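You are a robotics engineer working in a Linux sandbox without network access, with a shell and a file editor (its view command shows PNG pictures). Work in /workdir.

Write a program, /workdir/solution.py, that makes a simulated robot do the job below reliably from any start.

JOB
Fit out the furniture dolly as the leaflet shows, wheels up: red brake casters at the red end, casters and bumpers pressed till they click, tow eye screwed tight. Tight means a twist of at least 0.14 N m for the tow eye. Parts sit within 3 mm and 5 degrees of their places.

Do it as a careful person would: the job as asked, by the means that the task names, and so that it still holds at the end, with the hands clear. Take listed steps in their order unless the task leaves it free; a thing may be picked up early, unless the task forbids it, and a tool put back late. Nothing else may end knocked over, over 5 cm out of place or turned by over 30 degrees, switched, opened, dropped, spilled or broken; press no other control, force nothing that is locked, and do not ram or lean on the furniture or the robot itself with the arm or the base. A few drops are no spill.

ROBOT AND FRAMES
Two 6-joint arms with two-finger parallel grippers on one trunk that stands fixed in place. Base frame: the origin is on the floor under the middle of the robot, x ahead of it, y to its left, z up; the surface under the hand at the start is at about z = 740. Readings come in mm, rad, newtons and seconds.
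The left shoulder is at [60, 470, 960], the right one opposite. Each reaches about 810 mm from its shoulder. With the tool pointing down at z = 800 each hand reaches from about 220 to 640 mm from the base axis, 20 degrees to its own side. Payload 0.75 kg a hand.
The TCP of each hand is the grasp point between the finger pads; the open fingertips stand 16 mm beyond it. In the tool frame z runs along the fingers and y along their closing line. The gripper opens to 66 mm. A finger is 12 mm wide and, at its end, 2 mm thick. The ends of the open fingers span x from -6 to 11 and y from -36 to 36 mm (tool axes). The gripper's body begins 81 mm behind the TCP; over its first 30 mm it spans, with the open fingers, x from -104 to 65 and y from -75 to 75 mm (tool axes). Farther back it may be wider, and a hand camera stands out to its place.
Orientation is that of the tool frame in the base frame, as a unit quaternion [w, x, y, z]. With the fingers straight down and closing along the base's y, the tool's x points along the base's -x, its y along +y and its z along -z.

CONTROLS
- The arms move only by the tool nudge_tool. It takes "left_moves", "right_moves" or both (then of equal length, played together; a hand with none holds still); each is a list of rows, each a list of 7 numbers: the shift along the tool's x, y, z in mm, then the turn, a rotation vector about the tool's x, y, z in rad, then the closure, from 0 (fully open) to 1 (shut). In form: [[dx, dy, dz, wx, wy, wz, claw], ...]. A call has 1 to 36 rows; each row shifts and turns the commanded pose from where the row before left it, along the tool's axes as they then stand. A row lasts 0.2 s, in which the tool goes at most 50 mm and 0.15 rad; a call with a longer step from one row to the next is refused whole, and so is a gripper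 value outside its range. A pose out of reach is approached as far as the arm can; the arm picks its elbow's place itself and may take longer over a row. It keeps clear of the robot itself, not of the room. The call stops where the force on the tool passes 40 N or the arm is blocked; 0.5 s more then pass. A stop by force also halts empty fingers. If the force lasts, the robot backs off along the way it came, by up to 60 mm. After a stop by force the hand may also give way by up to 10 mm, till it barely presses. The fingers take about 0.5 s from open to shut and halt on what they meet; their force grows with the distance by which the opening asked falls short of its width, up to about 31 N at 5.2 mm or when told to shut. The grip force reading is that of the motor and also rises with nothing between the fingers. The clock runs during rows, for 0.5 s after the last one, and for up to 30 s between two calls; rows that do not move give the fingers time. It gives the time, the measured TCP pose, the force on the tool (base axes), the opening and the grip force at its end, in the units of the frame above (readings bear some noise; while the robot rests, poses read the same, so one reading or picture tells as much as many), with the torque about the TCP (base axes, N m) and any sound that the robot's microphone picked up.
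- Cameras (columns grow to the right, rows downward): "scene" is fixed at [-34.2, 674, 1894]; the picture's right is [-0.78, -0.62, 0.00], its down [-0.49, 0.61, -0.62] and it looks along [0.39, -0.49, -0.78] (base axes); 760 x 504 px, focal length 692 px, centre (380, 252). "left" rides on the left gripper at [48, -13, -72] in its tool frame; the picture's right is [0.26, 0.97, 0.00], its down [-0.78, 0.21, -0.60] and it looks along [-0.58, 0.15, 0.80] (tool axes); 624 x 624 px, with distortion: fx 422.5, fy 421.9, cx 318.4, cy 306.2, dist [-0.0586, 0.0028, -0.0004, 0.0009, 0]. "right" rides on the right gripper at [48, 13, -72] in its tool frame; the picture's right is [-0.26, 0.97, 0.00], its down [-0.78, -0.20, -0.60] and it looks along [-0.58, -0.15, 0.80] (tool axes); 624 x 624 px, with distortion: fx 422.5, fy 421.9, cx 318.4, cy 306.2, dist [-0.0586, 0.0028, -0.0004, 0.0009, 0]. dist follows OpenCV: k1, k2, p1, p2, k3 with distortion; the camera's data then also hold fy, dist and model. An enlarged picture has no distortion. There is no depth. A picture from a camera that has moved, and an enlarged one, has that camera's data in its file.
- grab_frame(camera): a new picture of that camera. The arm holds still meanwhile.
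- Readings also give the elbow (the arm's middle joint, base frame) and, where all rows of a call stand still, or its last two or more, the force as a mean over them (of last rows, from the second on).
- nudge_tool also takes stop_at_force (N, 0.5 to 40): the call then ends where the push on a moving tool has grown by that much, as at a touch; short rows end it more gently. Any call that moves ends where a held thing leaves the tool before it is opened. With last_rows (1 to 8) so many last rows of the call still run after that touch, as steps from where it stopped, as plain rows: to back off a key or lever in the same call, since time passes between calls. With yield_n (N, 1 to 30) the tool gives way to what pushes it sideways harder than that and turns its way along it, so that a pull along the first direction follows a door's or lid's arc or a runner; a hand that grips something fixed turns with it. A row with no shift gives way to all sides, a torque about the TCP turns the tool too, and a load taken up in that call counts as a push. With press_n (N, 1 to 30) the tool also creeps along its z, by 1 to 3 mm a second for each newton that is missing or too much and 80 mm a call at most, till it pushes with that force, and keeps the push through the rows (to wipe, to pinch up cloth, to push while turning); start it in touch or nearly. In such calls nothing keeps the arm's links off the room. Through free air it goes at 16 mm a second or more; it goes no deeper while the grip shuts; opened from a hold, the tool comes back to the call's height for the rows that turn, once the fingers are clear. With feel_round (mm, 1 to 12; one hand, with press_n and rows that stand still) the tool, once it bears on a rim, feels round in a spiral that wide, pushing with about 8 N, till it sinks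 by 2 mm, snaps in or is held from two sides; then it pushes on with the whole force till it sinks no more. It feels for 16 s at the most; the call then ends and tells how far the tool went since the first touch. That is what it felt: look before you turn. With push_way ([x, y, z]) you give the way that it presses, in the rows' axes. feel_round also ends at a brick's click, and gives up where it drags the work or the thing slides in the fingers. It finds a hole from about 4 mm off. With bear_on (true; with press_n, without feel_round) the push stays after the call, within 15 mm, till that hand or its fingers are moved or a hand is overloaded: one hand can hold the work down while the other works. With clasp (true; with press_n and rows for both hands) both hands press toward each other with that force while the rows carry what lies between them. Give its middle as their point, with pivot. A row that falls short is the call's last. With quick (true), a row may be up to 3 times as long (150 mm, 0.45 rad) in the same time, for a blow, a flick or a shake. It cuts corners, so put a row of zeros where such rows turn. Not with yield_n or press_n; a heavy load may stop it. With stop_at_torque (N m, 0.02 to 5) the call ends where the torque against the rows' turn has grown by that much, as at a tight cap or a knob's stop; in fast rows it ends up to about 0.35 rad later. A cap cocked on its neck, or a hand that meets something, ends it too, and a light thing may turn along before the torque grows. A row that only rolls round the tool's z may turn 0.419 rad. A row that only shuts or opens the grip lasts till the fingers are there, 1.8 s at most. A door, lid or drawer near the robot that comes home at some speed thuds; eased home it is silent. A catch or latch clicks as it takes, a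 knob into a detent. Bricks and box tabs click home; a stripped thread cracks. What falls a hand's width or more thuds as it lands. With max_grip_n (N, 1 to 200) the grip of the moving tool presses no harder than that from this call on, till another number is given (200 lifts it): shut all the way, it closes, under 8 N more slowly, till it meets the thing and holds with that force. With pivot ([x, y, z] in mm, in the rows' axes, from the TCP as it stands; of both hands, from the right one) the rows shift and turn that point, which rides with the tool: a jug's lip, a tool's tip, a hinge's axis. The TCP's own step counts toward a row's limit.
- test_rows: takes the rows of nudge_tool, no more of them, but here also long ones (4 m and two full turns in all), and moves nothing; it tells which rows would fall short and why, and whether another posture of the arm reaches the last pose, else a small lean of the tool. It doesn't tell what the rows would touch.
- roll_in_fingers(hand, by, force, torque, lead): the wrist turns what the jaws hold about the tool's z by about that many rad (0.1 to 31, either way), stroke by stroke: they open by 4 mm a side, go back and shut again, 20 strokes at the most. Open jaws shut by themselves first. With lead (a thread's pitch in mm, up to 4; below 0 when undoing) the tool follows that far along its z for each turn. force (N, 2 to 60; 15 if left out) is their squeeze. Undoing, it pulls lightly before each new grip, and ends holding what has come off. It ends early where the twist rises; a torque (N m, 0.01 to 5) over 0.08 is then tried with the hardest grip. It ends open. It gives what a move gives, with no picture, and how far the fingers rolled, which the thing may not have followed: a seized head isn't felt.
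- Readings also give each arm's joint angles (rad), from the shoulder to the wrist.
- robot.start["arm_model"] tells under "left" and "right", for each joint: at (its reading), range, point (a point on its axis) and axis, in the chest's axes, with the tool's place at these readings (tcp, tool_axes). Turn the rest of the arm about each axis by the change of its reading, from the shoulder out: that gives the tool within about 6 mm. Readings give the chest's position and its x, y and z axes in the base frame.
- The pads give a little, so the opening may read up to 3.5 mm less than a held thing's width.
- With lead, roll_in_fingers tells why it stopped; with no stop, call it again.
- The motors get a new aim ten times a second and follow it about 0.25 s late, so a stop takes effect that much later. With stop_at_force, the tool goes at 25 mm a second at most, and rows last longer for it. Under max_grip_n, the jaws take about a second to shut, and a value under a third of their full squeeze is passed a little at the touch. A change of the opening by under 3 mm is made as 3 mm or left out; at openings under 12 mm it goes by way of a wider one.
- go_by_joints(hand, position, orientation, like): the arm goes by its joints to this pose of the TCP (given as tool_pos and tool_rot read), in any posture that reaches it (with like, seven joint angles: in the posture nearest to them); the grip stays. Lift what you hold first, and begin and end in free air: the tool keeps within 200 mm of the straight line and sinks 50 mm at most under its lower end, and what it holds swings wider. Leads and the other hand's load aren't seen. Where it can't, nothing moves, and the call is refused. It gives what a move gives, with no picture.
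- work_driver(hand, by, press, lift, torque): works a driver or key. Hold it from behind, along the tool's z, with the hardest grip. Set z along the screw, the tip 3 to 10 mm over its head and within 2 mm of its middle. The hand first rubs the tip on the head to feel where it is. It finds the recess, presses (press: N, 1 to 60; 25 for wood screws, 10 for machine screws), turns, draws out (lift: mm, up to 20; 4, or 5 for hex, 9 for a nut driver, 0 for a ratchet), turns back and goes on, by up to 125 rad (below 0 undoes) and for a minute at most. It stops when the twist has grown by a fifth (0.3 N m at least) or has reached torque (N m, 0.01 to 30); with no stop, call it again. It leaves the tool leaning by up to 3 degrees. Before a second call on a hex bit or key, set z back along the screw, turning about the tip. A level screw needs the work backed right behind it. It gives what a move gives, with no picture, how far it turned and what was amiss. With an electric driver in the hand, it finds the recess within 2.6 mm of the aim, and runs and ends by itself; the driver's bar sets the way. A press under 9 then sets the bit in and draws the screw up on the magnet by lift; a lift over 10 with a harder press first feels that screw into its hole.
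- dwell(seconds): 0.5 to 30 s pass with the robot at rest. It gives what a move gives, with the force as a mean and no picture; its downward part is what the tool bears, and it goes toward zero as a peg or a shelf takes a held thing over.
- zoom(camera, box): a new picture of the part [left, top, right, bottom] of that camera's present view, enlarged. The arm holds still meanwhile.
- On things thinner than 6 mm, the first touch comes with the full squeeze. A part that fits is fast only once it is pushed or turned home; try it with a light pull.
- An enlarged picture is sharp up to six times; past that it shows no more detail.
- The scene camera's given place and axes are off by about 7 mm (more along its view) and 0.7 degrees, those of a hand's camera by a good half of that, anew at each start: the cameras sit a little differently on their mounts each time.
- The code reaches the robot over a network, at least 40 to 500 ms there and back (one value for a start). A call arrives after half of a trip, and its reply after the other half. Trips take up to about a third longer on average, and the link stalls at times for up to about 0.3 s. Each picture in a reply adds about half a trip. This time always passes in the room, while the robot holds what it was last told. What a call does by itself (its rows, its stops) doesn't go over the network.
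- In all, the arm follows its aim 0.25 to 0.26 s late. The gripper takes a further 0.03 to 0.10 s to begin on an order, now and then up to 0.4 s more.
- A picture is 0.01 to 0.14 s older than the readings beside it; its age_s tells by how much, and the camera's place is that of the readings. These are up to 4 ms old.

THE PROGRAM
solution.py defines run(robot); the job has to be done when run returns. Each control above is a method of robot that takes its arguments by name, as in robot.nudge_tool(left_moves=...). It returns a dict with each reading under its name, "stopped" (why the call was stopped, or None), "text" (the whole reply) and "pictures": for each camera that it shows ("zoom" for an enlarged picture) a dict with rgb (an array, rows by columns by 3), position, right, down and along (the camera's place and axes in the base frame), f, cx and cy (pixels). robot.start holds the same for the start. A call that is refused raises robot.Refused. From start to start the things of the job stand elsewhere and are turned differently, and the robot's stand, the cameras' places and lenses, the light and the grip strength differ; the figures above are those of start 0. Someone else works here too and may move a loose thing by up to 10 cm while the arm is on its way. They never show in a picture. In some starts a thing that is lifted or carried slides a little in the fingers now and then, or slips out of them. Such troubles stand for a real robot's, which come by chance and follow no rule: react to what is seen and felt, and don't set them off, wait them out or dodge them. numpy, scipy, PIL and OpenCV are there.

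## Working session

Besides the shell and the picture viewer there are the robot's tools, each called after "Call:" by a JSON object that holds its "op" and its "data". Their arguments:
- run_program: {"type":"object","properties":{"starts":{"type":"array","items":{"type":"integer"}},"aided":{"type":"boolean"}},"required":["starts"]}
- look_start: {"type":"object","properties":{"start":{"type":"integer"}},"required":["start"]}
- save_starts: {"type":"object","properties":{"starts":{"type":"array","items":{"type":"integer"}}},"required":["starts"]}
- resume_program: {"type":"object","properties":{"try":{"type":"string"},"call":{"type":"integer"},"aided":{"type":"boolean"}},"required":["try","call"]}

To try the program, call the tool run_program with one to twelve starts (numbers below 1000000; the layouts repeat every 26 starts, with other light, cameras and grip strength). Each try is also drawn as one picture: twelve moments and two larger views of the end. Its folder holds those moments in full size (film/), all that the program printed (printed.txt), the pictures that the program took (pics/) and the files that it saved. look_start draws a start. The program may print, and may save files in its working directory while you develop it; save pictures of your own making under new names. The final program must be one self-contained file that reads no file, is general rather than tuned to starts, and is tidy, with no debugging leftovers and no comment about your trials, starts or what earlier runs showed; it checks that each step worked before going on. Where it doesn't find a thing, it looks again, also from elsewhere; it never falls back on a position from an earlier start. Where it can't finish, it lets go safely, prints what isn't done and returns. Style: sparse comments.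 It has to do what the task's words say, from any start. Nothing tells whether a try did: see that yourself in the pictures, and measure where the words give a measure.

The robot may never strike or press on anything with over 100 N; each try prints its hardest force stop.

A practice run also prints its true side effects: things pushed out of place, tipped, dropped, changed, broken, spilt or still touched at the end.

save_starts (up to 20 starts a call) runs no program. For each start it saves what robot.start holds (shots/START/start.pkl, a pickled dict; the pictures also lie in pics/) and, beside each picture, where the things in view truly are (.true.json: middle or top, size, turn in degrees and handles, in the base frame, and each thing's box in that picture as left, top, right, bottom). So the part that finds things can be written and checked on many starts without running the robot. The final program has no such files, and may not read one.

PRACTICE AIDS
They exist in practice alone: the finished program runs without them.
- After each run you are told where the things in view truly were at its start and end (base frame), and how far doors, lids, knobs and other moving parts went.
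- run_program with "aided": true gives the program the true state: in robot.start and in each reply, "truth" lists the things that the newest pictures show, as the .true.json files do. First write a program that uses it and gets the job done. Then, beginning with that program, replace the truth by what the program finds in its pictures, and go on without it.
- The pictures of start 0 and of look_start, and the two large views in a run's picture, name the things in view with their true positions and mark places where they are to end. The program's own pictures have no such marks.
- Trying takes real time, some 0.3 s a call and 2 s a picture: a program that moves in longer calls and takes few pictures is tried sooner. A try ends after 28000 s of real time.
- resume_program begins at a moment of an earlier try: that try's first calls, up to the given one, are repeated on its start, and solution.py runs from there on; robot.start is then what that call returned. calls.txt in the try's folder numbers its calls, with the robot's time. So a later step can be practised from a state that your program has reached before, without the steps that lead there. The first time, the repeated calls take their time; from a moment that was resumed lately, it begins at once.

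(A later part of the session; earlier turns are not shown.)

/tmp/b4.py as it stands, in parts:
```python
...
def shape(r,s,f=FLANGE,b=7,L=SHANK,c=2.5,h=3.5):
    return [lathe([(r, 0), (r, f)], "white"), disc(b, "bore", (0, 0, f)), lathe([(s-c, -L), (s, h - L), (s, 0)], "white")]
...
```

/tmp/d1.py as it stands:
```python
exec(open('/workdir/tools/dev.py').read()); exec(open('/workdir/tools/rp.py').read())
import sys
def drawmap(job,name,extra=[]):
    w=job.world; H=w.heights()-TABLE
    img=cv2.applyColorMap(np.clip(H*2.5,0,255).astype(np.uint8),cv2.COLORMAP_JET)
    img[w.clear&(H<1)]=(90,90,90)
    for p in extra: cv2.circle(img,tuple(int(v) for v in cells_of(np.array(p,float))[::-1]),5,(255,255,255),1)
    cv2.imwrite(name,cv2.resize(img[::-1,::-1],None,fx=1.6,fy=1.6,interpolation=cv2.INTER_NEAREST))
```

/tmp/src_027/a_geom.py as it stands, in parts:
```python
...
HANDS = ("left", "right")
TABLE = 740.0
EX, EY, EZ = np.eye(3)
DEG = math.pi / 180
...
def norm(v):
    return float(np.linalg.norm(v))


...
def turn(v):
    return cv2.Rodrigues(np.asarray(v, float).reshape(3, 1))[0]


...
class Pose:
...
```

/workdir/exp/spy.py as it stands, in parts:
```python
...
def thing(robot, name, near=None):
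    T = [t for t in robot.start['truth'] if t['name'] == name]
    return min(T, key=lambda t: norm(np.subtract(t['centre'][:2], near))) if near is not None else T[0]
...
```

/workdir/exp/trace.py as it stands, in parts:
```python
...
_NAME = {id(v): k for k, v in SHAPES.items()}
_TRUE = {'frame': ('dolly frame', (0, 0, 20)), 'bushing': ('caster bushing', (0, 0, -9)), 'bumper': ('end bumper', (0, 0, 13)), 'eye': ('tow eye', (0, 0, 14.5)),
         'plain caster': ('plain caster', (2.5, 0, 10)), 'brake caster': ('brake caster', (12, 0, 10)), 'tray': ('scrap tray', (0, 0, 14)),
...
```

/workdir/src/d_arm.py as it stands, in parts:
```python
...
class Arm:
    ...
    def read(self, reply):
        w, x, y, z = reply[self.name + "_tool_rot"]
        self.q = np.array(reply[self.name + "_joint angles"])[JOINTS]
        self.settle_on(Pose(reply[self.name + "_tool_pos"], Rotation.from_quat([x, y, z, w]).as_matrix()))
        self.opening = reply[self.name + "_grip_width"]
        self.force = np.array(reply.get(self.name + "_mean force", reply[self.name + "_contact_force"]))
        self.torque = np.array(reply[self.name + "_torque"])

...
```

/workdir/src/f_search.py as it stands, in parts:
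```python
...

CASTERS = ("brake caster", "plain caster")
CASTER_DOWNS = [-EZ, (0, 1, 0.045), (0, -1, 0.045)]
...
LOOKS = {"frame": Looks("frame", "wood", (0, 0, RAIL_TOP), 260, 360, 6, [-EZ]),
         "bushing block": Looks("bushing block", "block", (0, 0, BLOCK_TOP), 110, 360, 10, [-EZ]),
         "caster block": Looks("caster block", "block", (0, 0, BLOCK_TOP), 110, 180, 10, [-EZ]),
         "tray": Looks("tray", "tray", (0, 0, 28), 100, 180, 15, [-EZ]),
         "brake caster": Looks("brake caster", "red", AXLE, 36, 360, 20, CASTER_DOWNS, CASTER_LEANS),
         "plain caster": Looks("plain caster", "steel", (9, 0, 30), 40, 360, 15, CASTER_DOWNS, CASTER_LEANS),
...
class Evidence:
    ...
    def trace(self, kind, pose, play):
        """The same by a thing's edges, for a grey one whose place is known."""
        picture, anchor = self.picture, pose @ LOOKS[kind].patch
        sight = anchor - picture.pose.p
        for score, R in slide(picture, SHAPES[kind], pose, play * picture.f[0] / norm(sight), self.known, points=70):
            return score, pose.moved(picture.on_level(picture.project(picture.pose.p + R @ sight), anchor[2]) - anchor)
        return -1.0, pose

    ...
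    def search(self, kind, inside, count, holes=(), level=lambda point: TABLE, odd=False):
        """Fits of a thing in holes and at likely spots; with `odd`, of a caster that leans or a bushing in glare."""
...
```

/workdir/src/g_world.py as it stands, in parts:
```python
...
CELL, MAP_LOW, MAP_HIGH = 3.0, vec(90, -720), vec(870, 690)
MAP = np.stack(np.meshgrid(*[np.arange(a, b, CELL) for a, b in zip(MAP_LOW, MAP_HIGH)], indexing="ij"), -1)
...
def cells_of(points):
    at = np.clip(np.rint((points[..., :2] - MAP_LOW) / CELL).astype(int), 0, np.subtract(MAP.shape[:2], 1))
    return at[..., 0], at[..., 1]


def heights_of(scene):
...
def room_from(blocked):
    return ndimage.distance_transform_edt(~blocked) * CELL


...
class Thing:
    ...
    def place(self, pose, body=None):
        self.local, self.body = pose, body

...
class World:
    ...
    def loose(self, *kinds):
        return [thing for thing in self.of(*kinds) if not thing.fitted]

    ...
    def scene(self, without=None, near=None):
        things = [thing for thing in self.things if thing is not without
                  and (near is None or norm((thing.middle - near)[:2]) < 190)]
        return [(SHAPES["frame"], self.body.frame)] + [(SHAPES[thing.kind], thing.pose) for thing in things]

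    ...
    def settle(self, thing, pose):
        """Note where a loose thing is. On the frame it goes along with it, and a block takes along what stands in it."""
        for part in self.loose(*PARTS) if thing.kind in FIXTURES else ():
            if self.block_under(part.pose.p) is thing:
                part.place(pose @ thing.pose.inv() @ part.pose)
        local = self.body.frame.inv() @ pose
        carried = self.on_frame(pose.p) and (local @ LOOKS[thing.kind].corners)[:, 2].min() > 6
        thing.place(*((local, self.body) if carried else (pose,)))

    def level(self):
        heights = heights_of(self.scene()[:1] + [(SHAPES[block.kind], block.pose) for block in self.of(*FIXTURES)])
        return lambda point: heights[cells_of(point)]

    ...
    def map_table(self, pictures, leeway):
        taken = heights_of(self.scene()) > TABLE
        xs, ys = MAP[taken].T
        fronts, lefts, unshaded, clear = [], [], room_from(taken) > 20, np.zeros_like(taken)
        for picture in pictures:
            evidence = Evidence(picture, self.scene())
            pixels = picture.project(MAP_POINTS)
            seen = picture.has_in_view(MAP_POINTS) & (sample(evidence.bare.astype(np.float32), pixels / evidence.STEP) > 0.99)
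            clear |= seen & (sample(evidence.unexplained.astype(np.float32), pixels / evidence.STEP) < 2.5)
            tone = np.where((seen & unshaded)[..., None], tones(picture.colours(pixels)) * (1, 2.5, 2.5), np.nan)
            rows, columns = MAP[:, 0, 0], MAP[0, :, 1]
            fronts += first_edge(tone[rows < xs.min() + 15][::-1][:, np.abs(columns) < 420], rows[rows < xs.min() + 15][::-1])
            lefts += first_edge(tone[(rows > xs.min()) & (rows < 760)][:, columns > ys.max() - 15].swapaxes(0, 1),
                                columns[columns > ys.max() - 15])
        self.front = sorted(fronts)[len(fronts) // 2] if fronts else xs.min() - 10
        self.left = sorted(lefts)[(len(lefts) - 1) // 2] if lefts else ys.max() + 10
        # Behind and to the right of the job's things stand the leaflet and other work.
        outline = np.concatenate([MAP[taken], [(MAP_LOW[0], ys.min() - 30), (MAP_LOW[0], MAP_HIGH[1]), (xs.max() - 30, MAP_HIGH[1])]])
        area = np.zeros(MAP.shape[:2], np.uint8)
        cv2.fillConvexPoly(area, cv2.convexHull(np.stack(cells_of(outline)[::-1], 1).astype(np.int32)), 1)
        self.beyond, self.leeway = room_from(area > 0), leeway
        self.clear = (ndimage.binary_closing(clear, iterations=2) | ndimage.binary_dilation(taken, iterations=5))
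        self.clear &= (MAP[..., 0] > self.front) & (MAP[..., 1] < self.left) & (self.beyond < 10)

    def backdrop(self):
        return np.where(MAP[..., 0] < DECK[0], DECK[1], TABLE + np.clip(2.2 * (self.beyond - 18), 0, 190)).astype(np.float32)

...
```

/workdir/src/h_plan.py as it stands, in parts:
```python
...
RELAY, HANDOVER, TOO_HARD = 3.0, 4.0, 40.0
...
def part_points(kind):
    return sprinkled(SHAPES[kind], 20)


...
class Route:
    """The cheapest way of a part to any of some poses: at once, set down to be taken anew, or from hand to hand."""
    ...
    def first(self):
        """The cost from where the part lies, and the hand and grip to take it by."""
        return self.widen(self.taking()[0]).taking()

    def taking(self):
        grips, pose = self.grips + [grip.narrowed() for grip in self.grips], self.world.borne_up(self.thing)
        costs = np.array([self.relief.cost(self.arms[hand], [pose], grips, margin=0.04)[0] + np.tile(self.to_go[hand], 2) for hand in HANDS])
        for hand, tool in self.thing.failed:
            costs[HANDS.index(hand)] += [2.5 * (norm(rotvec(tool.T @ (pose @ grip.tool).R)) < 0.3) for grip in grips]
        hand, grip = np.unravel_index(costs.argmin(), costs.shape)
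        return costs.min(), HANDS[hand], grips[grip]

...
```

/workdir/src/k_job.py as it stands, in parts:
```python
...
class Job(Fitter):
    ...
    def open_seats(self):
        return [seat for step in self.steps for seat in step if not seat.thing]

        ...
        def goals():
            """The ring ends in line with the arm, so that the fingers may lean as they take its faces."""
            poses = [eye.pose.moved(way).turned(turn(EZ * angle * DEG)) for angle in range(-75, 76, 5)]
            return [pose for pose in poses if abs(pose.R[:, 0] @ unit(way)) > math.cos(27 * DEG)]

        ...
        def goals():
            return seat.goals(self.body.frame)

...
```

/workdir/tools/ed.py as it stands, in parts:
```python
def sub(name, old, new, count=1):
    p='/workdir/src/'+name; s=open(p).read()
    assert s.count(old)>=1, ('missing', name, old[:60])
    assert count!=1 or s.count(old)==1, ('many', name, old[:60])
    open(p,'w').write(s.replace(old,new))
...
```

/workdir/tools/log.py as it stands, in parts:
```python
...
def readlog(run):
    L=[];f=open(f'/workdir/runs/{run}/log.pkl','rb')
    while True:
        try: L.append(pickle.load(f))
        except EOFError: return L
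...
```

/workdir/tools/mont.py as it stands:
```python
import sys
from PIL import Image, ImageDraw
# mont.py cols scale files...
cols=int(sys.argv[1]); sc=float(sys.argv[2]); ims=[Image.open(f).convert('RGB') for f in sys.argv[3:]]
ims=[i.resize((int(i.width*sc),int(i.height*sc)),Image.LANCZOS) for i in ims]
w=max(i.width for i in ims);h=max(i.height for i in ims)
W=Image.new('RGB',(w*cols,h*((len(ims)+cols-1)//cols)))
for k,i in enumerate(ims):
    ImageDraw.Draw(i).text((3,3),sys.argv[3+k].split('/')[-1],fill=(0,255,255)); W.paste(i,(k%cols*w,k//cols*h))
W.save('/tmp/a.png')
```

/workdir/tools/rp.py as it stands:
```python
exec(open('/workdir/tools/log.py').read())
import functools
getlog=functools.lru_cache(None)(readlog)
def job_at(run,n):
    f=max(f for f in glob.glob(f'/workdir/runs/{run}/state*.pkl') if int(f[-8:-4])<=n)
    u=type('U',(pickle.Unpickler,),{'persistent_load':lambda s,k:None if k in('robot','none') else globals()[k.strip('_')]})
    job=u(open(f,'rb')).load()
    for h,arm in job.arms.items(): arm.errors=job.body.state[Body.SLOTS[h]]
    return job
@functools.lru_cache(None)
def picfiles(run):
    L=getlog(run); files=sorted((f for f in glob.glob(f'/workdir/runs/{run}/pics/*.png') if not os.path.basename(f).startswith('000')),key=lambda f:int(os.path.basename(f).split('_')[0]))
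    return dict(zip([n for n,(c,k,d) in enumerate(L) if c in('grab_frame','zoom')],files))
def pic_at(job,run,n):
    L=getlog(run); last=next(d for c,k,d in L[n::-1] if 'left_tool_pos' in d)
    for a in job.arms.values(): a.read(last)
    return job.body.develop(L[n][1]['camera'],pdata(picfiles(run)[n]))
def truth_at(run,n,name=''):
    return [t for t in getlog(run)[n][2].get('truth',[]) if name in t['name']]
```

```bash
cd /workdir && sed -n 1462,1530p runs/028_start21/trace.txt | cut -c1-150; echo ...; sed -n 1712,1760p runs/028_start21/trace.txt | cut -c1-150
```

```text
 695 1333    . plain caster 0.62/238 moved [-0.2  1.6  1.3] 1deg true[-6, 6, 2]/0
 697 1336    trim 1 [-0.6  3.   0.7] -> [-1.1  0.6  0.5]
 698 1337    grip [25.4]
 698 1337   grasp = R
 700 1338   . plain caster 0.63/172 moved [-1.2  0.3  0.3] 2deg true[-6, 6, 1]/1
 700 1338   . plain caster 0.63/175 moved [-1.3  0.4  0.4] 2deg true[-5, 6, 1]/1
 700 1338   . plain caster 0.64/178 moved [-13.6   7.5  -1.9] 37deg true[-5, 6, 1]/1
 700 1338  next right = (3.4 goal (311,212,51|77/0) None)
 700 1338  press_home R (311,212,51|77/0) seat[-125, -82]
 700 1338   enter R (311,212,51|77/0)
 700 1338    approach R (311,212,51|77/0) 35.0
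 702 1348     . frame 0.96/126 moved [ 0.1 -0.3  0.2] 0deg true[-7, 5, 0]/0
 702 1348     . plain caster 0.45/98 moved [ 0.8 -2.2 -3.4] 1deg true[-8, 8, -3]/2
 702 1348     . plain caster 0.53/104 moved [ 1.   1.  -2.9] 6deg true[-8, 5, -3]/2
 702 1348     . plain caster 0.54/98 moved [-1.5 -5.5 -7.5] 9deg true[-8, 2, -1]/2
 704 1351    . frame 0.95/74 moved [-0.   0.   0.4] 0deg true[-7, 5, 0]/0
 704 1351    . plain caster 0.57/122 moved [-1.7 -2.7  0.5] 7deg true[-7, 7, -3]/4
 704 1351    . plain caster 0.59/125 moved [-1.8 -3.1  0.9] 8deg true[-7, 8, -3]/4
 704 1351    . plain caster 0.53/98 moved [-3.4 -9.8 -4.9] 25deg true[-8, 2, 0]/4
 705 1354    lower to 35.0 f0: rad -1.7 tan 1.1 h 29.3 0.5deg F [3.1 5.  3.6] open 25.4
 706 1356    lower to 35.0 f0: rad -0.4 tan 0.9 h 32.5 0.1deg F [ 8.6 18.2 -5.3] open 25.4
 707 1356    . frame 0.98/64 moved [-0.3 -0.1  0.3] 0deg true[-7, 5, 0]/0
 707 1356    . plain caster 0.62/130 moved [-0.4 -1.5  0.5] 1deg true[-7, 9, -3]/3
 707 1356    . plain caster 0.59/120 moved [-0.9 -2.3 -0.3] 6deg true[-7, 9, -2]/3
 707 1356    . plain caster 0.60/120 moved [ -4.6 -17.4  -2.4] 40deg true[-7, 9, -2]/3
 708 1359    lower to 35.0 f0: rad 1.1 tan 0.4 h 37.4 0.3deg F [-0.7 -0.8  0.4] open 25.4
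 709 1361    lower to 35.0 f0: rad 1.1 tan 0.2 h 39.0 0.2deg F [-0.9 -1.2  1.9] open 25.4
 710 1363    lower to 23.0 f0: rad 3.3 tan -0.0 h 32.9 1.0deg F [1.4 2.4 4.9] open 25.4
 711 1364    lower to 26.9 f0: rad 3.7 tan -0.2 h 32.8 1.1deg F [0.4 1.9 4.4] open 25.4
 712 1366    lower to 26.8 f2: rad 3.2 tan -0.2 h 32.9 0.9deg F [-1.4 -3.2  5. ] open 25.4
 713 1367    lower to 26.9 f3: rad 3.1 tan -0.1 h 32.8 1.0deg F [3.7 8.  8.1] open 25.4
 714 1368    lower to 26.8 f4: rad 3.0 tan -0.2 h 32.8 0.9deg F [2.1 2.6 9.1] open 25.4
 715 1372    stir: rad 3.1 tan 0.2 h 32.7 1.0deg F [-0.1 -2.1  6.2] open 25.4
 716 1374    lower to 26.7 f0: rad 3.0 tan 0.2 h 32.8 1.0deg F [3.5 3.9 4.6] open 25.4
 717 1375    lower to 26.8 f2: rad 2.9 tan 0.4 h 32.8 0.9deg F [ 0.9 -1.2  6.2] open 25.4
 718 1376    lower to 26.8 f3: rad 2.7 tan 0.3 h 32.9 0.9deg F [2.3 4.9 7.2] open 25.4
 720 1377    . frame 0.97/63 moved [-0.4 -0.   0.2] 0deg true[-7, 5, 0]/0
 720 1377    . plain caster 0.62/126 moved [-0.3 -0.8  0.3] 1deg true[-7, 9, -4]/3
 720 1377    . plain caster 0.62/126 moved [-0.4 -1.   0.4] 1deg true[-7, 9, -4]/3
 720 1377    . plain caster 0.57/97 moved [-1.7 -6.1 -3.1] 14deg true[-9, 2, -2]/3
 721 1380    lower to 35.0 f0: rad 1.2 tan 2.8 h 39.7 0.6deg F [-0.2 -2.5  1.7] open 25.4
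 722 1382    lower to 35.0 f0: rad -0.5 tan 0.5 h 38.0 0.2deg F [-4.2 -8.3  2. ] open 25.4
 723 1385    lower to 23.0 f0: rad 3.9 tan 1.6 h 33.2 1.1deg F [-1.6 -2.3  5.9] open 25.4
 724 1386    lower to 27.2 f0: rad 3.6 tan 1.3 h 33.3 1.1deg F [-1.  -3.3  3.4] open 25.4
 725 1388    lower to 27.3 f2: rad 3.5 tan 1.4 h 33.2 1.0deg F [0.5 2.  6.1] open 25.4
 726 1389    lower to 27.2 f3: rad 3.6 tan 1.4 h 33.3 1.0deg F [-0.2  1.2  7.3] open 25.4
 727 1392    stir: rad 4.3 tan 1.4 h 33.1 1.2deg F [2.4 2.  7.2] open 25.4
 728 1394    lower to 27.1 f0: rad 3.1 tan 1.4 h 33.1 0.8deg F [ -7.3 -13.9   2.9] open 25.4
 729 1395    lower to 27.1 f2: rad 3.2 tan 1.4 h 33.1 0.9deg F [-5.2 -9.7  5.3] open 25.4
 730 1397    lower to 27.1 f3: rad 3.9 tan 1.3 h 33.0 1.2deg F [ 5.5 12.   9. ] open 25.4
 731 1398    lower to 27.0 f4: rad 2.3 tan 1.3 h 32.7 0.6deg F [-2.3 -4.5  8.8] open 25.4
 733 1399    . frame 0.98/63 moved [-0.4 -0.1  0.3] 0deg true[-7, 5, 0]/0
 733 1399    . plain caster 0.58/120 moved [-0.3 -0.5  0.4] 1deg true[-7, 9, -4]/3
 733 1399    . plain caster 0.61/121 moved [-0.3 -0.6  0.4] 1deg true[-7, 9, -4]/3
 733 1399    . plain caster 0.55/89 moved [-1.  -3.9 -4.1] 7deg true[-8, 2, 0]/3
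 734 1402    lower to 35.0 f0: rad -0.9 tan 0.4 h 35.6 0.2deg F [ -6.5 -13.8   1.3] open 25.4
 735 1404    lower to 35.0 f0: rad 2.4 tan -0.4 h 39.4 0.7deg F [1.2 3.2 2.5] open 25.4
 736 1404    . frame 0.98/41 moved [-0.4 -0.9  0.7] 0deg true[-7, 6, -1]/0
 736 1404    . frame 0.99/40 moved [-0.3 -0.9  0.8] 0deg true[-7, 6, -1]/0
 736 1404    . plain caster 0.55/106 moved [ 0.3  0.5 -1. ] 2deg true[-7, 9, -2]/4
 736 1404    . plain caster 0.59/110 moved [ 1.3  5.  -2.2] 4deg true[-7, 5, -1]/4
 736 1404    . plain caster 0.60/116 moved [ -2.9 -11.8  -2.4] 33deg true[-7, 7, -2]/4
 737 1407    lower to 35.0 f0: rad 0.9 tan -0.3 h 35.8 0.3deg F [-1.3 -2.3  1.7] open 25.4
 738 1409    lower to 35.0 f0: rad 0.6 tan -0.1 h 36.5 0.3deg F [1.2 1.9 2.1] open 25.4
 739 1411    lower to 23.0 f0: rad 1.2 tan 1.2 h 32.0 0.7deg F [ -6.8 -15.4   7.7] open 25.4
 740 1412    lower to 26.0 f0: rad 2.7 tan 0.5 h 32.3 0.7deg F [ -8.4 -18.7   3.2] open 25.4
 741 1414    lower to 26.3 f2: rad 3.2 tan 0.4 h 32.2 0.9deg F [2.9 5.2 7.7] open 25.4
 742 1415    lower to 26.2 f3: rad 3.1 tan 0.5 h 32.1 0.9deg F [2.6 6.7 8.7] open 25.4
 743 1419    stir: rad 3.7 tan 1.0 h 32.1 1.1deg F [1.4 1.  8.2] open 25.4
...
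 888 1655    set_down R (499,-145,32|-30/1)
 888 1655     stand_in R (499,-145,32|-30/1)
 888 1655      enter R (499,-145,32|-30/1)
 888 1655       approach R (499,-145,32|-30/1) 35.0
 890 1663        . caster block 0.98/229 moved [ 0.1  0.4 -0.4] 1deg true[-6, 6, 3]/0
 890 1663        . plain caster 0.53/128 moved [0.  0.1 0. ] 0deg true[-4, 4, 0]/5
 890 1663        . plain caster 0.49/122 moved [ 0.2 -0.1 -0.1] 0deg true[-4, 4, 0]/5
 890 1663        . plain caster 0.51/126 moved [-12.6   8.3  -0.9] 35deg true[-4, 4, 0]/5
 892 1666       . caster block 1.00/212 moved [-0.4  0.2  0.1] 0deg true[-6, 6, 3]/0
 892 1666       . plain caster 0.50/122 moved [ 0.5 -0.4 -0.3] 1deg true[-4, 5, 2]/6
 892 1666       . plain caster 0.50/123 moved [ 0.5 -0.5 -0.3] 1deg true[-4, 5, 2]/6
 892 1666       . plain caster 0.50/119 moved [-10.    5.9  -2.4] 30deg true[-5, 6, 2]/6
 893 1669       lower to 35.0 f0: rad -1.6 tan -1.3 h 33.9 0.4deg F [-2.  -1.4  2.1] open 25.4
 894 1670       lower to 35.0 f0: rad -0.6 tan 0.2 h 33.9 0.2deg F [-6.6 -8.6  1.3] open 25.4
 895 1672       lower to 23.0 f0: rad 2.6 tan 0.9 h 31.1 0.7deg F [-2.6 -0.2  9. ] open 25.4
 896 1674       lower to 25.1 f0: rad 2.7 tan 0.8 h 31.0 0.9deg F [-0.8  2.2  9.5] open 25.4
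 897 1675       lower to 25.0 f2: rad 2.8 tan 0.9 h 31.0 0.8deg F [-2.7 -0.3 10.3] open 25.4
 898 1679       stir: rad 3.2 tan 0.8 h 31.0 1.3deg F [1.2 2.3 9.2] open 25.4
 899 1680       lower to 25.0 f0: rad 3.4 tan 0.9 h 31.0 0.7deg F [-6.1 -5.1  7.6] open 25.4
 900 1682       lower to 25.0 f2: rad 3.4 tan 0.8 h 31.0 1.0deg F [ 1.8  6.1 10.6] open 25.4
 902 1682       . caster block 0.99/221 moved [ 0.8  0.5 -0. ] 0deg true[-5, 6, 3]/0
 902 1682       . plain caster 0.52/124 moved [ 0.3 -0.3 -0.1] 1deg true[-4, 5, 1]/5
 902 1682       . plain caster 0.52/123 moved [ 2.6 -1.8 -0.9] 4deg true[-6, 6, 2]/5
 902 1682       . plain caster 0.52/124 moved [-10.4   6.4  -2.2] 31deg true[-6, 6, 2]/5
 903 1686       lower to 35.0 f0: rad 2.6 tan -0.1 h 35.7 0.6deg F [-7.6 -9.3  1.7] open 25.4
 904 1687       lower to 35.0 f0: rad 0.6 tan 0.4 h 35.6 0.4deg F [1.3 1.7 2.2] open 25.4
 905 1690       lower to 23.0 f0: rad 2.6 tan -1.1 h 31.1 0.4deg F [-1.1  2.7  7.8] open 25.4
 906 1691       lower to 25.1 f0: rad 2.6 tan -1.2 h 31.1 0.7deg F [-0.3 -0.8  7.7] open 25.4
 907 1692       lower to 25.1 f2: rad 2.5 tan -1.1 h 31.1 0.7deg F [-1.  -3.1  8.1] open 25.4
 908 1696       stir: rad 1.4 tan -2.0 h 31.2 1.1deg F [-3.  -2.6  9.1] open 25.4
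 909 1697       lower to 25.2 f0: rad 1.5 tan -1.9 h 31.2 1.0deg F [-2.7 -0.4  8.6] open 25.4
 910 1699       lower to 25.2 f2: rad 1.8 tan -2.1 h 31.0 0.7deg F [-9.4 -9.6 10.5] open 25.4
 912 1700       . caster block 0.99/220 moved [ 0.5 -1.  -0.1] 0deg true[-6, 6, 3]/0
 912 1700       . plain caster 0.49/121 moved [-0.4  0.4  0.2] 1deg true[-4, 5, 1]/4
 912 1700       . plain caster 0.50/125 moved [-0.4  0.4  0.2] 1deg true[-4, 5, 1]/4
 912 1700       . plain caster 0.50/121 moved [-13.    8.5  -1.2] 35deg true[-4, 5, 1]/4
 913 1703       lower to 35.0 f0: rad 2.0 tan 0.5 h 37.7 0.6deg F [1.6 2.2 2.1] open 25.4
 914 1705       lower to 35.0 f0: rad 0.6 tan 0.2 h 35.2 0.3deg F [-0.1  0.8  2.5] open 25.4
 915 1707       lower to 23.0 f0: rad 3.7 tan 1.3 h 31.4 0.9deg F [-5.4 -4.4  8.3] open 25.4
 916 1708       lower to 25.4 f0: rad 3.6 tan 1.4 h 31.3 0.8deg F [-10.6 -11.    6.8] open 25.4
 917 1710       lower to 25.3 f2: rad 4.0 tan 0.5 h 31.0 0.9deg F [ 4.  10.4 12.2] open 25.4
 918 1713       stir: rad 2.0 tan -0.2 h 30.8 1.3deg F [-0.2  0.8  9.8] open 25.4
 919 1715       lower to 24.8 f0: rad 2.3 tan -0.2 h 30.8 0.9deg F [0.3 4.9 9.6] open 25.4
 920 1716       lower to 24.8 f2: rad 2.1 tan -0.4 h 30.8 0.9deg F [-1.8  1.4 11.6] open 25.4
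 922 1717       . caster block 0.98/223 moved [-0.1 -0.3  0.1] 0deg true[-5, 7, 3]/0
 922 1717       . plain caster 0.50/123 moved [-0.6  0.3  0.4] 1deg true[-4, 5, 1]/4
 922 1717       . plain caster 0.51/123 moved [-0.6  0.4  0.4] 1deg true[-4, 5, 1]/4
 922 1717       . plain caster 0.50/121 moved [-13.5   8.7  -1. ] 36deg true[-4, 5, 1]/4
 923 1720       lower to 35.0 f0: rad 2.4 tan 2.7 h 36.5 0.7deg F [1.4 2.1 2.3] open 25.4
```

```bash
cd /workdir && ls runs/028_start21/v070*.jpg runs/028_start21/v069*.jpg; python3 tools/mont.py 3 0.7 runs/028_start21/v0695.jpg runs/028_start21/v0700.jpg runs/028_start21/v0707.jpg runs/028_start21/v0890.jpg runs/028_start21/v0902.jpg runs/028_start21/v1043.jpg
```

```text
runs/028_start21/v0693.jpg
runs/028_start21/v0695.jpg
runs/028_start21/v0700.jpg
runs/028_start21/v0702.jpg
runs/028_start21/v0704.jpg
runs/028_start21/v0707.jpg
```

View /tmp/a.png

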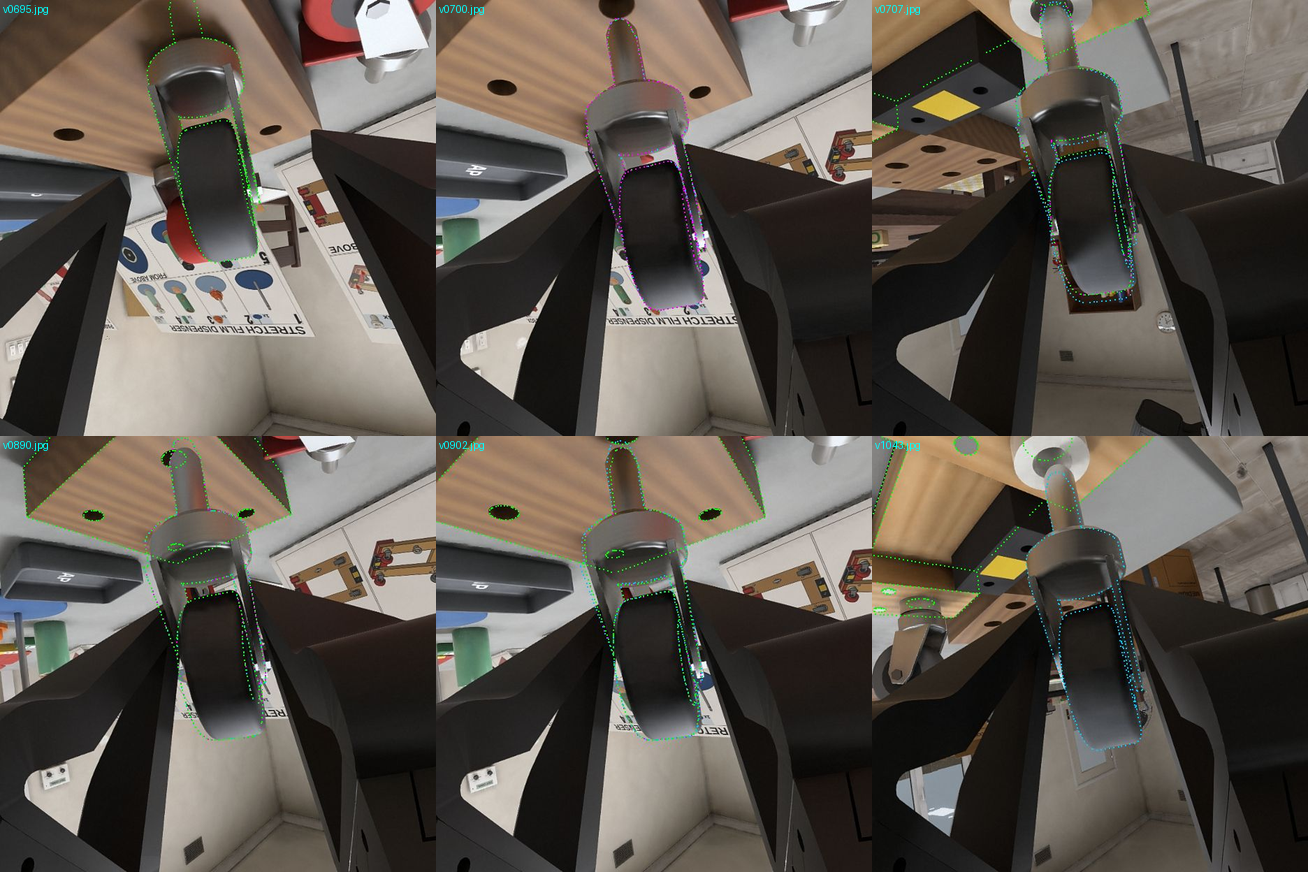

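```bash
cd /workdir && ls runs | tail -50 | tr '\n' ' '; cat > /tmp/r3.py <<'E'
exec(open('/tmp/d1.py').read())
import time
rng=np.random.default_rng(int(sys.argv[1]))
runs=sys.argv[3:]; N=int(sys.argv[2])
for run in runs:
    f=sorted(glob.glob(f'/workdir/runs/{run}/state*.pkl'))[0]
    job=job_at(run,int(f[-8:-4])); w=job.world
    for kind,st in (('bushing',0),('bushing',1),('bumper',0),('plain caster',1),('eye',0)):
        th=w.loose(kind)[0]; keep=th.pose; bad=[]; t=time.time()
        room=room_from(heights_of(w.scene(th))>TABLE)
        for k in range(N):
            while True:
                base=rng.choice(w.loose(*([kind] if kind not in CASTERS else CASTERS))).pose.p
                p=base+np.r_[rng.uniform(-100,100,2),0]; p[2]=TABLE
                pose=Pose(p,turn(EZ*rng.uniform(0,6.28)))@LOOKS[kind].stances[st]
                pts=pose@part_points(kind)
                if norm((p-base)[:2])<100 and room[cells_of(pts)].min()>6 and pts[:,0].min()>w.front+5 and pts[:,1].max()<w.left-5 and w.beyond[cells_of(p)]<60: break
            th.place(pose)
            seats=[s for s in job.open_seats() if s.kind==kind]
            for s in seats:
                c=Route(w,th,s.goals(job.body.frame)).first()[0]
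                if c<TOO_HARD: break
            if not c<TOO_HARD:
                r=Route(w,th,seats[0].goals(job.body.frame)); r.to_go={h:np.zeros(len(r.grips)) for h in HANDS}
                bad.append((p[:2].round().astype(int).tolist(),round(pose.yaw/DEG),int(room[cells_of(pts)].min()),'take %.0f'%r.taking()[0]))
        th.place(keep)
        print(run,kind,st,'front',round(w.front),'%d/%d'%(len(bad),N),bad,'%.0fs'%(time.time()-t),flush=True)
E
(python3 /tmp/r3.py 1 8 028_start23 028_start20 > /tmp/o1.txt 2>&1 &  python3 /tmp/r3.py 2 8 028_start25 028_start21 > /tmp/o2.txt 2>&1; wait); cat /tmp/o1.txt /tmp/o2.txt
```

```text
019_start63 020_start78 020_start80 020_start83 020_start86 020_start88 020_start89 021_start105 021_start107 021_start109 021_start114 021_start115 021_start116 022_start104 022_start106 022_start108 022_start110 022_start111 022_start133 022_start141 023_start13 023_start14 023_start15 023_start16 023_start17 023_start18 023_start19 025_start40 025_start41 025_start43 025_start66 025_start67 025_start69 026_start119 026_start121 026_start39 026_start45 026_start92 026_start93 026_start95 027_start20 027_start21 027_start22 027_start23 027_start24 027_start25 028_start20 028_start21 028_start23 028_start25 028_start23 bushing 0 front 236 0/8 [] 7s
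028_start23 bushing 1 front 236 0/8 [] 11s
028_start23 bumper 0 front 236 0/8 [] 1s
028_start23 plain caster 1 front 236 5/8 [([624, -121], 59, 6, 'take inf'), ([575, -328], -12, 21, 'take inf'), ([586, -343], -30, 30, 'take inf'), ([598, -82], -96, 19, 'take inf'), ([595, -88], -46, 10, 'take inf')] 25s
028_start23 eye 0 front 236 8/8 [([690, 385], 46, 30, 'take inf'), ([695, 394], 179, 51, 'take inf'), ([672, 394], -25, 36, 'take inf'), ([710, 338], 126, 48, 'take inf'), ([687, 285], 13, 33, 'take inf'), ([716, 259], -158, 66, 'take inf'), ([722, 248], -151, 69, 'take inf'), ([669, 318], -104, 31, 'take inf')] 1s
028_start20 bushing 0 front 250 0/8 [] 1s
028_start20 bushing 1 front 250 0/8 [] 6s
028_start20 bumper 0 front 250 0/8 [] 0s
028_start20 plain caster 1 front 250 7/8 [([580, -239], -141, 9, 'take inf'), ([604, -334], -18, 21, 'take inf'), ([616, -287], -20, 21, 'take inf'), ([611, -318], -22, 30, 'take inf'), ([610, -301], -168, 15, 'take inf'), ([619, -301], -33, 37, 'take inf'), ([651, -368], 57, 30, 'take inf')] 15s
028_start20 eye 0 front 250 4/8 [([631, 203], -17, 18, 'take inf'), ([542, 315], 162, 9, 'take inf'), ([542, 305], 89, 18, 'take inf'), ([453, 307], -136, 9, 'take inf')] 1s
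028_start25 bushing 0 front 290 0/8 [] 2s
028_start25 bushing 1 front 290 5/8 [([677, 199], 36, 27, 'take inf'), ([725, 237], 71, 25, 'take inf'), ([715, 235], -137, 16, 'take inf'), ([697, 278], -33, 6, 'take inf'), ([620, 324], 104, 9, 'take inf')] 18s
028_start25 bumper 0 front 290 0/8 [] 0s
028_start25 plain caster 1 front 290 5/8 [([669, -255], -55, 78, 'take inf'), ([652, -274], -163, 60, 'take inf'), ([602, -244], -108, 24, 'take inf'), ([574, -180], -99, 9, 'take inf'), ([631, -249], 178, 24, 'take inf')] 24s
028_start25 eye 0 front 290 8/8 [([631, 260], -179, 10, 'take inf'), ([702, 320], 77, 36, 'take 6'), ([664, 310], 80, 30, 'take inf'), ([633, 289], -21, 27, 'take inf'), ([616, 308], -28, 15, 'take inf'), ([612, 313], -128, 9, 'take inf'), ([626, 241], -160, 19, 'take inf'), ([648, 228], 126, 10, 'take inf')] 1s
028_start21 bushing 0 front 296 0/8 [] 1s
028_start21 bushing 1 front 296 0/8 [] 6s
028_start21 bumper 0 front 296 0/8 [] 1s
028_start21 plain caster 1 front 296 7/8 [([647, -269], -138, 28, 'take inf'), ([656, -186], -34, 39, 'take inf'), ([648, -254], -152, 30, 'take inf'), ([649, -239], -130, 21, 'take inf'), ([644, -182], -122, 13, 'take inf'), ([676, -165], -81, 42, 'take inf'), ([672, -72], -156, 18, 'take inf')] 15s
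028_start21 eye 0 front 296 8/8 [([689, 372], 3, 51, 'take inf'), ([679, 403], 86, 24, 'take inf'), ([677, 315], -3, 39, 'take inf'), ([691, 318], -161, 60, 'take inf'), ([677, 375], 118, 21, 'take inf'), ([649, 380], -38, 18, 'take inf'), ([669, 322], 90, 9, 'take inf'), ([679, 268], -104, 36, 'take inf')] 1s
```

```bash
cd /workdir && cat > /tmp/e6.py <<'E'
exec(open('/workdir/tools/ed.py').read())
sub('g_world.py','''        outline = np.concatenate([MAP[taken], [(MAP_LOW[0], ys.min() - 30), (MAP_LOW[0], MAP_HIGH[1]), (xs.max() - 30, MAP_HIGH[1])]])
        area = np.zeros(MAP.shape[:2], np.uint8)
        cv2.fillConvexPoly(area, cv2.convexHull(np.stack(cells_of(outline)[::-1], 1).astype(np.int32)), 1)
        self.beyond, self.leeway = room_from(area > 0), leeway
''','''        self.enclose(MAP[taken], [(MAP_LOW[0], ys.min() - 30), (MAP_LOW[0], MAP_HIGH[1]), (xs.max() - 30, MAP_HIGH[1])])
        self.leeway = leeway
''')
sub('g_world.py','''    def backdrop(self):
''','''    def enclose(self, *points):
        area = np.zeros(MAP.shape[:2], np.uint8)
        cv2.fillConvexPoly(area, cv2.convexHull(np.stack(cells_of(np.concatenate(points))[::-1], 1).astype(np.int32)), 1)
        self.beyond = room_from(area > 0)

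    def backdrop(self):
''')
sub('g_world.py','''        thing.place(*((local, self.body) if carried else (pose,)))
''','''        thing.place(*((local, self.body) if carried else (pose,)))
        outline = (pose @ LOOKS[thing.kind].corners)[:, :2]
        if self.beyond[cells_of(outline)].max() > 6:
            self.enclose(MAP[self.beyond == 0], outline)
''')
E
python3 /tmp/e6.py; sed -i 's/            th.place(pose)/            w.beyond=B; w.settle(th,pose)/; s/w.beyond\[cells_of(p)\]<60/B[cells_of(p)]<60/; s/w=job.world$/w=job.world; B=w.beyond/; s/        th.place(keep)/        th.place(keep); w.beyond=B/' /tmp/r3.py
(python3 /tmp/r3.py 1 8 028_start23 028_start20 > /tmp/o1.txt 2>&1 &  python3 /tmp/r3.py 2 8 028_start25 028_start21 > /tmp/o2.txt 2>&1; wait); cat /tmp/o1.txt /tmp/o2.txt | grep -v ' 0/8'; grep -il "someone\|moved" runs/02*/printed.txt | head; ls runs/028_start25 | grep -v '^v0\|^state'
```

```text
028_start23 plain caster 1 front 236 3/8 [([624, -121], 59, 6, 'take inf'), ([598, -82], -96, 19, 'take inf'), ([595, -88], -46, 10, 'take inf')] 22s
028_start23 eye 0 front 236 8/8 [([690, 385], 46, 30, 'take inf'), ([695, 394], 179, 51, 'take inf'), ([672, 394], -25, 36, 'take inf'), ([710, 338], 126, 48, 'take inf'), ([687, 285], 13, 33, 'take inf'), ([716, 259], -158, 66, 'take inf'), ([722, 248], -151, 69, 'take inf'), ([669, 318], -104, 31, 'take inf')] 1s
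028_start20 plain caster 1 front 250 4/8 [([580, -239], -141, 9, 'take inf'), ([604, -334], -18, 21, 'take inf'), ([611, -318], -22, 30, 'take inf'), ([610, -301], -168, 15, 'take inf')] 13s
028_start20 eye 0 front 250 4/8 [([631, 203], -17, 18, 'take inf'), ([542, 315], 162, 9, 'take inf'), ([542, 305], 89, 18, 'take inf'), ([453, 307], -136, 9, 'take inf')] 1s
028_start25 bushing 1 front 290 5/8 [([677, 199], 36, 27, 'take inf'), ([725, 237], 71, 25, 'take inf'), ([715, 235], -137, 16, 'take inf'), ([697, 278], -33, 6, 'take inf'), ([620, 324], 104, 9, 'take inf')] 18s
028_start25 plain caster 1 front 290 4/8 [([652, -274], -163, 60, 'take inf'), ([602, -244], -108, 24, 'take inf'), ([574, -180], -99, 9, 'take inf'), ([631, -249], 178, 24, 'take inf')] 22s
028_start25 eye 0 front 290 8/8 [([631, 260], -179, 10, 'take inf'), ([702, 320], 77, 36, 'take 6'), ([664, 310], 80, 30, 'take inf'), ([633, 289], -21, 27, 'take inf'), ([616, 308], -28, 15, 'take inf'), ([612, 313], -128, 9, 'take inf'), ([626, 241], -160, 19, 'take inf'), ([648, 228], 126, 10, 'take inf')] 1s
028_start21 plain caster 1 front 296 5/8 [([656, -186], -34, 39, 'take inf'), ([649, -239], -130, 21, 'take inf'), ([644, -182], -122, 13, 'take inf'), ([676, -165], -81, 42, 'take inf'), ([672, -72], -156, 18, 'take inf')] 13s
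028_start21 eye 0 front 296 8/8 [([689, 372], 3, 51, 'take inf'), ([679, 403], 86, 24, 'take inf'), ([677, 315], -3, 39, 'take inf'), ([691, 318], -161, 60, 'take inf'), ([677, 375], 118, 21, 'take inf'), ([649, 380], -38, 18, 'take inf'), ([669, 322], 90, 9, 'take inf'), ([679, 268], -104, 36, 'take inf')] 0s
calls.txt
film
film.png
log.pkl
pics
printed.txt
solution.py
trace.txt
```

```bash
cd /workdir && cat > /tmp/r4.py <<'E'
exec(open('/tmp/d1.py').read())
import re
seen={}
for d in sorted(glob.glob('/workdir/runs/0[12]*_start*')):
    run=os.path.basename(d); s=int(run.split('start')[1])
    if not os.path.exists(d+'/log.pkl'): continue
    L=readlog(run); pos={}
    first=[t for c,k,r in L[:45] for t in r.get('truth',[])]
    if not first: continue
    out=[]
    for t in first:
        if t['name'] in('plain caster','brake caster','tow eye','caster bushing','end bumper') and (t.get('tilt',0)>15):
            e=(t['name'],t['centre'],t.get('tilt'))
            if not any(e[0]==o[0] and norm(np.subtract(e[1],o[1]))<8 for o in out): out.append(e)
    seen.setdefault(s%26,[]).append((s,out))
for k in sorted(seen):
    print(k,seen[k][-1])
E
python3 /tmp/r4.py; grep -h "is not where it was\|not between" runs/02[0-8]*/trace.txt | awk '{$1="";$2="";print}' | sort | uniq -c
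```

```text
     28   !! Lost approach the place for a part is not where it was
      3   !! Lost slide_frame the frame is not where it was
      2   !! Trouble grasp the brake caster is not where it was
      2   !! Trouble grasp the bumper is not between the fingers
      1   !! Trouble grasp the bushing is not between the fingers
      1   !! Trouble grasp the bushing is not where it was
      1   !! Trouble grasp the eye is not between the fingers
      1   !! Trouble grasp the eye is not where it was
      2   !! Trouble grasp the plain caster is not between the fingers
      3   !! Trouble grasp the plain caster is not where it was
      2   !! Trouble take the brake caster is not between the fingers
      1   !! Trouble take the bumper is not between the fingers
      1   !! Trouble take the bumper is not where it was
      1   !! Trouble take the eye is not where it was
      2   !! Trouble take the plain caster is not between the fingersTraceback (most recent call last):
  File "/tmp/r4.py", line 8, in <module>
    first=[t for c,k,r in L[:45] for t in r.get('truth',[])]
                 ^^^^^
ValueError: too many values to unpack (expected 3)
```

```bash
cd /workdir && sed -i "s#glob.glob('/workdir/runs/0\[12\]\*_start\*')#glob.glob('/workdir/runs/02*_start*')#" /tmp/r4.py && python3 /tmp/r4.py; grep -h "grasp [a-z]" runs/02[0-8]*/trace.txt | awk '{print $4,$5}' | grep -o '^[a-z]* *[a-z]*([0-9-]*,[0-9-]*,[0-9-]*|[0-9-]*/[0-9]*)' | awk -F'[/)]' '$2>15' | sort | tr '\n' ' '
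```

```text
0 (104, [('plain caster', [511.0, -323.0, 756.0], 93)])
1 (105, [])
2 (106, [('brake caster', [525.0, -119.0, 754.0], 91), ('brake caster', [546.0, -297.0, 755.0], 91)])
3 (133, [])
4 (108, [('caster bushing', [548.0, 368.0, 751.0], 79)])
5 (109, [('plain caster', [507.0, -371.0, 756.0], 93)])
6 (110, [])
7 (111, [('brake caster', [644.0, -162.0, 754.0], 91), ('brake caster', [544.0, -253.0, 755.0], 92)])
8 (86, [])
10 (114, [('plain caster', [488.0, -378.0, 756.0], 93)])
11 (141, [('plain caster', [348.0, -207.0, 756.0], 93), ('brake caster', [623.0, -246.0, 754.0], 91)])
12 (116, [('plain caster', [371.0, -307.0, 756.0], 93), ('brake caster', [531.0, -322.0, 754.0], 91)])
13 (39, [('plain caster', [463.0, -202.0, 756.0], 93)])
14 (92, [('plain caster', [425.0, -216.0, 775.0], 31), ('plain caster', [481.0, -387.0, 756.0], 93)])
15 (93, [('brake caster', [569.0, -345.0, 767.0], 39)])
17 (95, [('plain caster', [536.0, -300.0, 776.0], 30)])
19 (45, [('brake caster', [520.0, -170.0, 754.0], 91)])
20 (20, [('plain caster', [458.0, -415.0, 771.0], 42)])
21 (21, [('plain caster', [472.0, -276.0, 756.0], 93), ('brake caster', [560.0, -92.0, 769.0], 49)])
23 (23, [('brake caster', [593.0, -177.0, 758.0], 63)])
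25 (25, [])
brake caster(294,-151,15|174/91) brake caster(299,-273,17|171/92) brake caster(322,-79,16|30/93) brake caster(329,-116,16|-120/93) brake caster(338,-233,16|-120/93) brake caster(345,-205,15|180/90) brake caster(345,-208,16|180/93) brake caster(501,-256,17|61/90) brake caster(509,-156,17|-3/91) brake caster(510,-258,15|68/91) brake caster(518,-333,16|82/92) brake caster(519,-111,15|22/90) brake caster(527,-263,15|71/92) brake caster(543,-311,15|110/91) brake caster(576,-330,25|-118/40) brake caster(579,-332,25|-120/39) brake caster(581,-107,19|-168/52) brake caster(581,-92,12|-113/89) brake caster(581,-92,12|-113/89) brake caster(581,-92,12|-113/89) brake caster(581,-92,12|-113/89) brake caster(581,-92,13|-113/89) brake caster(581,-92,13|-113/89) brake caster(581,-92,13|-113/89) brake caster(581,-92,13|-113/89) brake caster(581,-92,13|-113/89) brake caster(581,-92,13|-113/89) brake caster(581,-92,13|-113/90) brake caster(582,-91,13|-112/88) brake caster(601,-155,17|-59/63) brake caster(620,-230,16|-41/92) brake caster(624,-402,16|-175/91) brake caster(636,-176,16|-21/92) bumper(344,-106,40|60/90) bumper(344,42,40|120/90) bumper(346,-0,40|90/90) bumper(346,-0,40|90/90) bumper(346,-1,40|90/90) bushing(355,66,14|62/80) bushing(382,151,14|60/79) bushing(550,377,14|83/79) bushing(641,457,13|36/79) bushing(641,458,13|37/79) bushing(641,458,13|37/79) bushing(641,458,13|37/79) bushing(641,458,13|37/79) bushing(641,458,13|39/79) bushing(641,458,13|43/79) bushing(641,458,13|45/79) bushing(641,458,13|46/79) bushing(642,458,13|37/79) bushing(642,458,13|40/79) bushing(642,458,13|47/79) bushing(642,458,14|38/79) bushing(642,458,14|42/79) bushing(642,458,14|44/79) bushing(642,458,14|47/79) plain caster(333,-22,16|150/93) plain caster(336,-207,17|88/93) plain caster(341,-216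,15|-41/92) plain caster(372,-318,15|25/93) plain caster(392,-18,16|60/93) plain caster(421,-211,28|-96/31) plain caster(454,-209,16|90/93) plain caster(464,-283,17|85/92) plain caster(470,-381,16|50/93) plain caster(471,-380,16|49/93) plain caster(472,-380,15|47/93) plain caster(500,-380,15|-105/93) plain caster(501,-322,17|60/92) plain caster(501,-328,17|-74/93) plain caster(502,-365,16|-4/93) plain caster(517,-325,16|54/93) plain caster(534,-305,29|61/28) plain caster(536,-308,30|69/32) plain caster(537,-304,27|69/28) plain caster(537,-307,28|70/30) 
```

```bash
cd /workdir && cat > /tmp/r5.py <<'E'
exec(open('/tmp/d1.py').read())
import re
for d in sorted(glob.glob('/workdir/runs/02*_start*')+glob.glob('/workdir/runs/01[358]*_start*')):
    run=os.path.basename(d)
    if not os.path.exists(d+'/trace.txt'): continue
    ev=[l for l in open(d+'/trace.txt') if re.search('!! Trouble (grasp|take) .*(not where it was|not between)',l)]
    if not ev: continue
    L=readlog(run)
    for l in ev[:3]:
        n=int(l[:4]); kind=re.search('the (.*) is not',l).group(1); name={'bushing':'caster bushing','bumper':'end bumper','eye':'tow eye'}.get(kind,kind)
        def seen(rng):
            out=[]
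            for x in rng:
                for t in x[2].get('truth',[]):
                    if t['name']==name and not any(norm(np.subtract(t['centre'],o[:3]))<5 for o in out): out.append([int(v) for v in t['centre']]+[t.get('tilt',0)])
            return out
        b=seen(L[:max(n-4,0)]); a=[o for o in seen(L[n-4:n+12]) if not any(norm(np.subtract(o[:3],q[:3]))<5 for q in b)]
        print(run,n,kind,'before',[q for q in b if a and norm(np.subtract(q[:3],a[0][:3]))<115][-2:],'new',a[:2])
E
python3 /tmp/r5.py
```

```text
013_start1 24 bumper before [[304, 235, 753, 0]] new [[311, 317, 753, 0], [384, -221, 783, 1]]
013_start1 369 eye before [] new []
013_start1 403 eye before [] new []
013_start12 567 eye before [] new []
013_start12 574 eye before [[280, 144, 794, 73], [277, 134, 789, 101]] new [[277, 133, 813, 100]]
013_start12 615 eye before [] new []
015_start2 510 brake caster before [] new []
015_start2 624 brake caster before [[324, -106, 764, 92], [323, -106, 756, 92]] new [[321, -105, 789, 91]]
015_start3 480 bushing before [] new []
015_start3 794 bushing before [[601, -38, 828, 83], [601, -38, 821, 83]] new [[602, -38, 791, 87]]
015_start3 840 bushing before [] new []
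015_start7 323 bushing before [] new []
015_start7 371 bushing before [] new []
018_start26 67 bumper before [] new []
018_start26 185 eye before [] new []
018_start26 610 eye before [] new []
018_start29 24 bumper before [[377, 440, 753, 0]] new [[350, 378, 753, 0], [353, 377, 788, 0]]
018_start29 692 plain caster before [[498, -218, 791, 0], [498, -219, 828, 1]] new [[501, -148, 826, 1]]
018_start30 47 bumper before [[361, -153, 753, 0]] new [[329, -203, 753, 1], [328, -204, 784, 0]]
018_start30 77 bushing before [] new []
018_start32 237 bushing before [[574, 256, 759, 0], [483, 319, 764, 6]] new [[482, 308, 759, 44], [490, 293, 751, 79]]
018_start32 415 plain caster before [] new []
018_start32 434 plain caster before [] new []
018_start34 98 bumper before [] new []
018_start34 158 bumper before [] new []
018_start34 227 bumper before [[337, 318, 753, 0]] new [[292, 245, 753, 0], [291, 245, 785, 0]]
020_start78 47 bumper before [[348, -181, 753, 0]] new [[358, -232, 753, 0], [360, 270, 785, 0]]
020_start78 659 plain caster before [] new []
020_start80 461 plain caster before [[421, -296, 784, 0], [423, -297, 825, 2]] new [[412, -228, 827, 0]]
020_start80 514 brake caster before [] new []
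020_start80 587 brake caster before [[358, -100, 758, 90], [358, -96, 754, 91]] new [[358, -95, 787, 91], [334, 12, 888, 71]]
020_start83 157 eye before [] new []
020_start88 498 bumper before [] new []
021_start115 48 bumper before [[351, 419, 753, 0]] new [[283, 432, 753, 0], [287, 430, 787, 1]]
021_start115 483 plain caster before [[281, 235, 817, 37], [272, 246, 800, 54]] new [[264, 243, 799, 49], [168, 338, 444, 104]]
022_start104 443 plain caster before [[514, -316, 756, 71], [525, -329, 756, 93]] new [[523, -329, 789, 94], [404, -109, 872, 111]]
022_start110 186 eye before [] new []
022_start141 539 brake caster before [] new []
026_start92 531 plain caster before [] new []
026_start92 594 plain caster before [] new []
026_start95 475 plain caster before [[575, -197, 784, 0], [536, -300, 776, 30]] new [[532, -297, 776, 29]]
028_start20 187 eye before [] new []
028_start23 272 bushing before [[349, 162, 759, 0]] new [[335, 58, 752, 79]]
028_start23 276 bushing before [] new []
028_start23 780 brake caster before [] new []
028_start25 62 bumper before [[337, 322, 753, 0]] new [[344, 241, 753, 0], [345, 239, 790, 0]]
```

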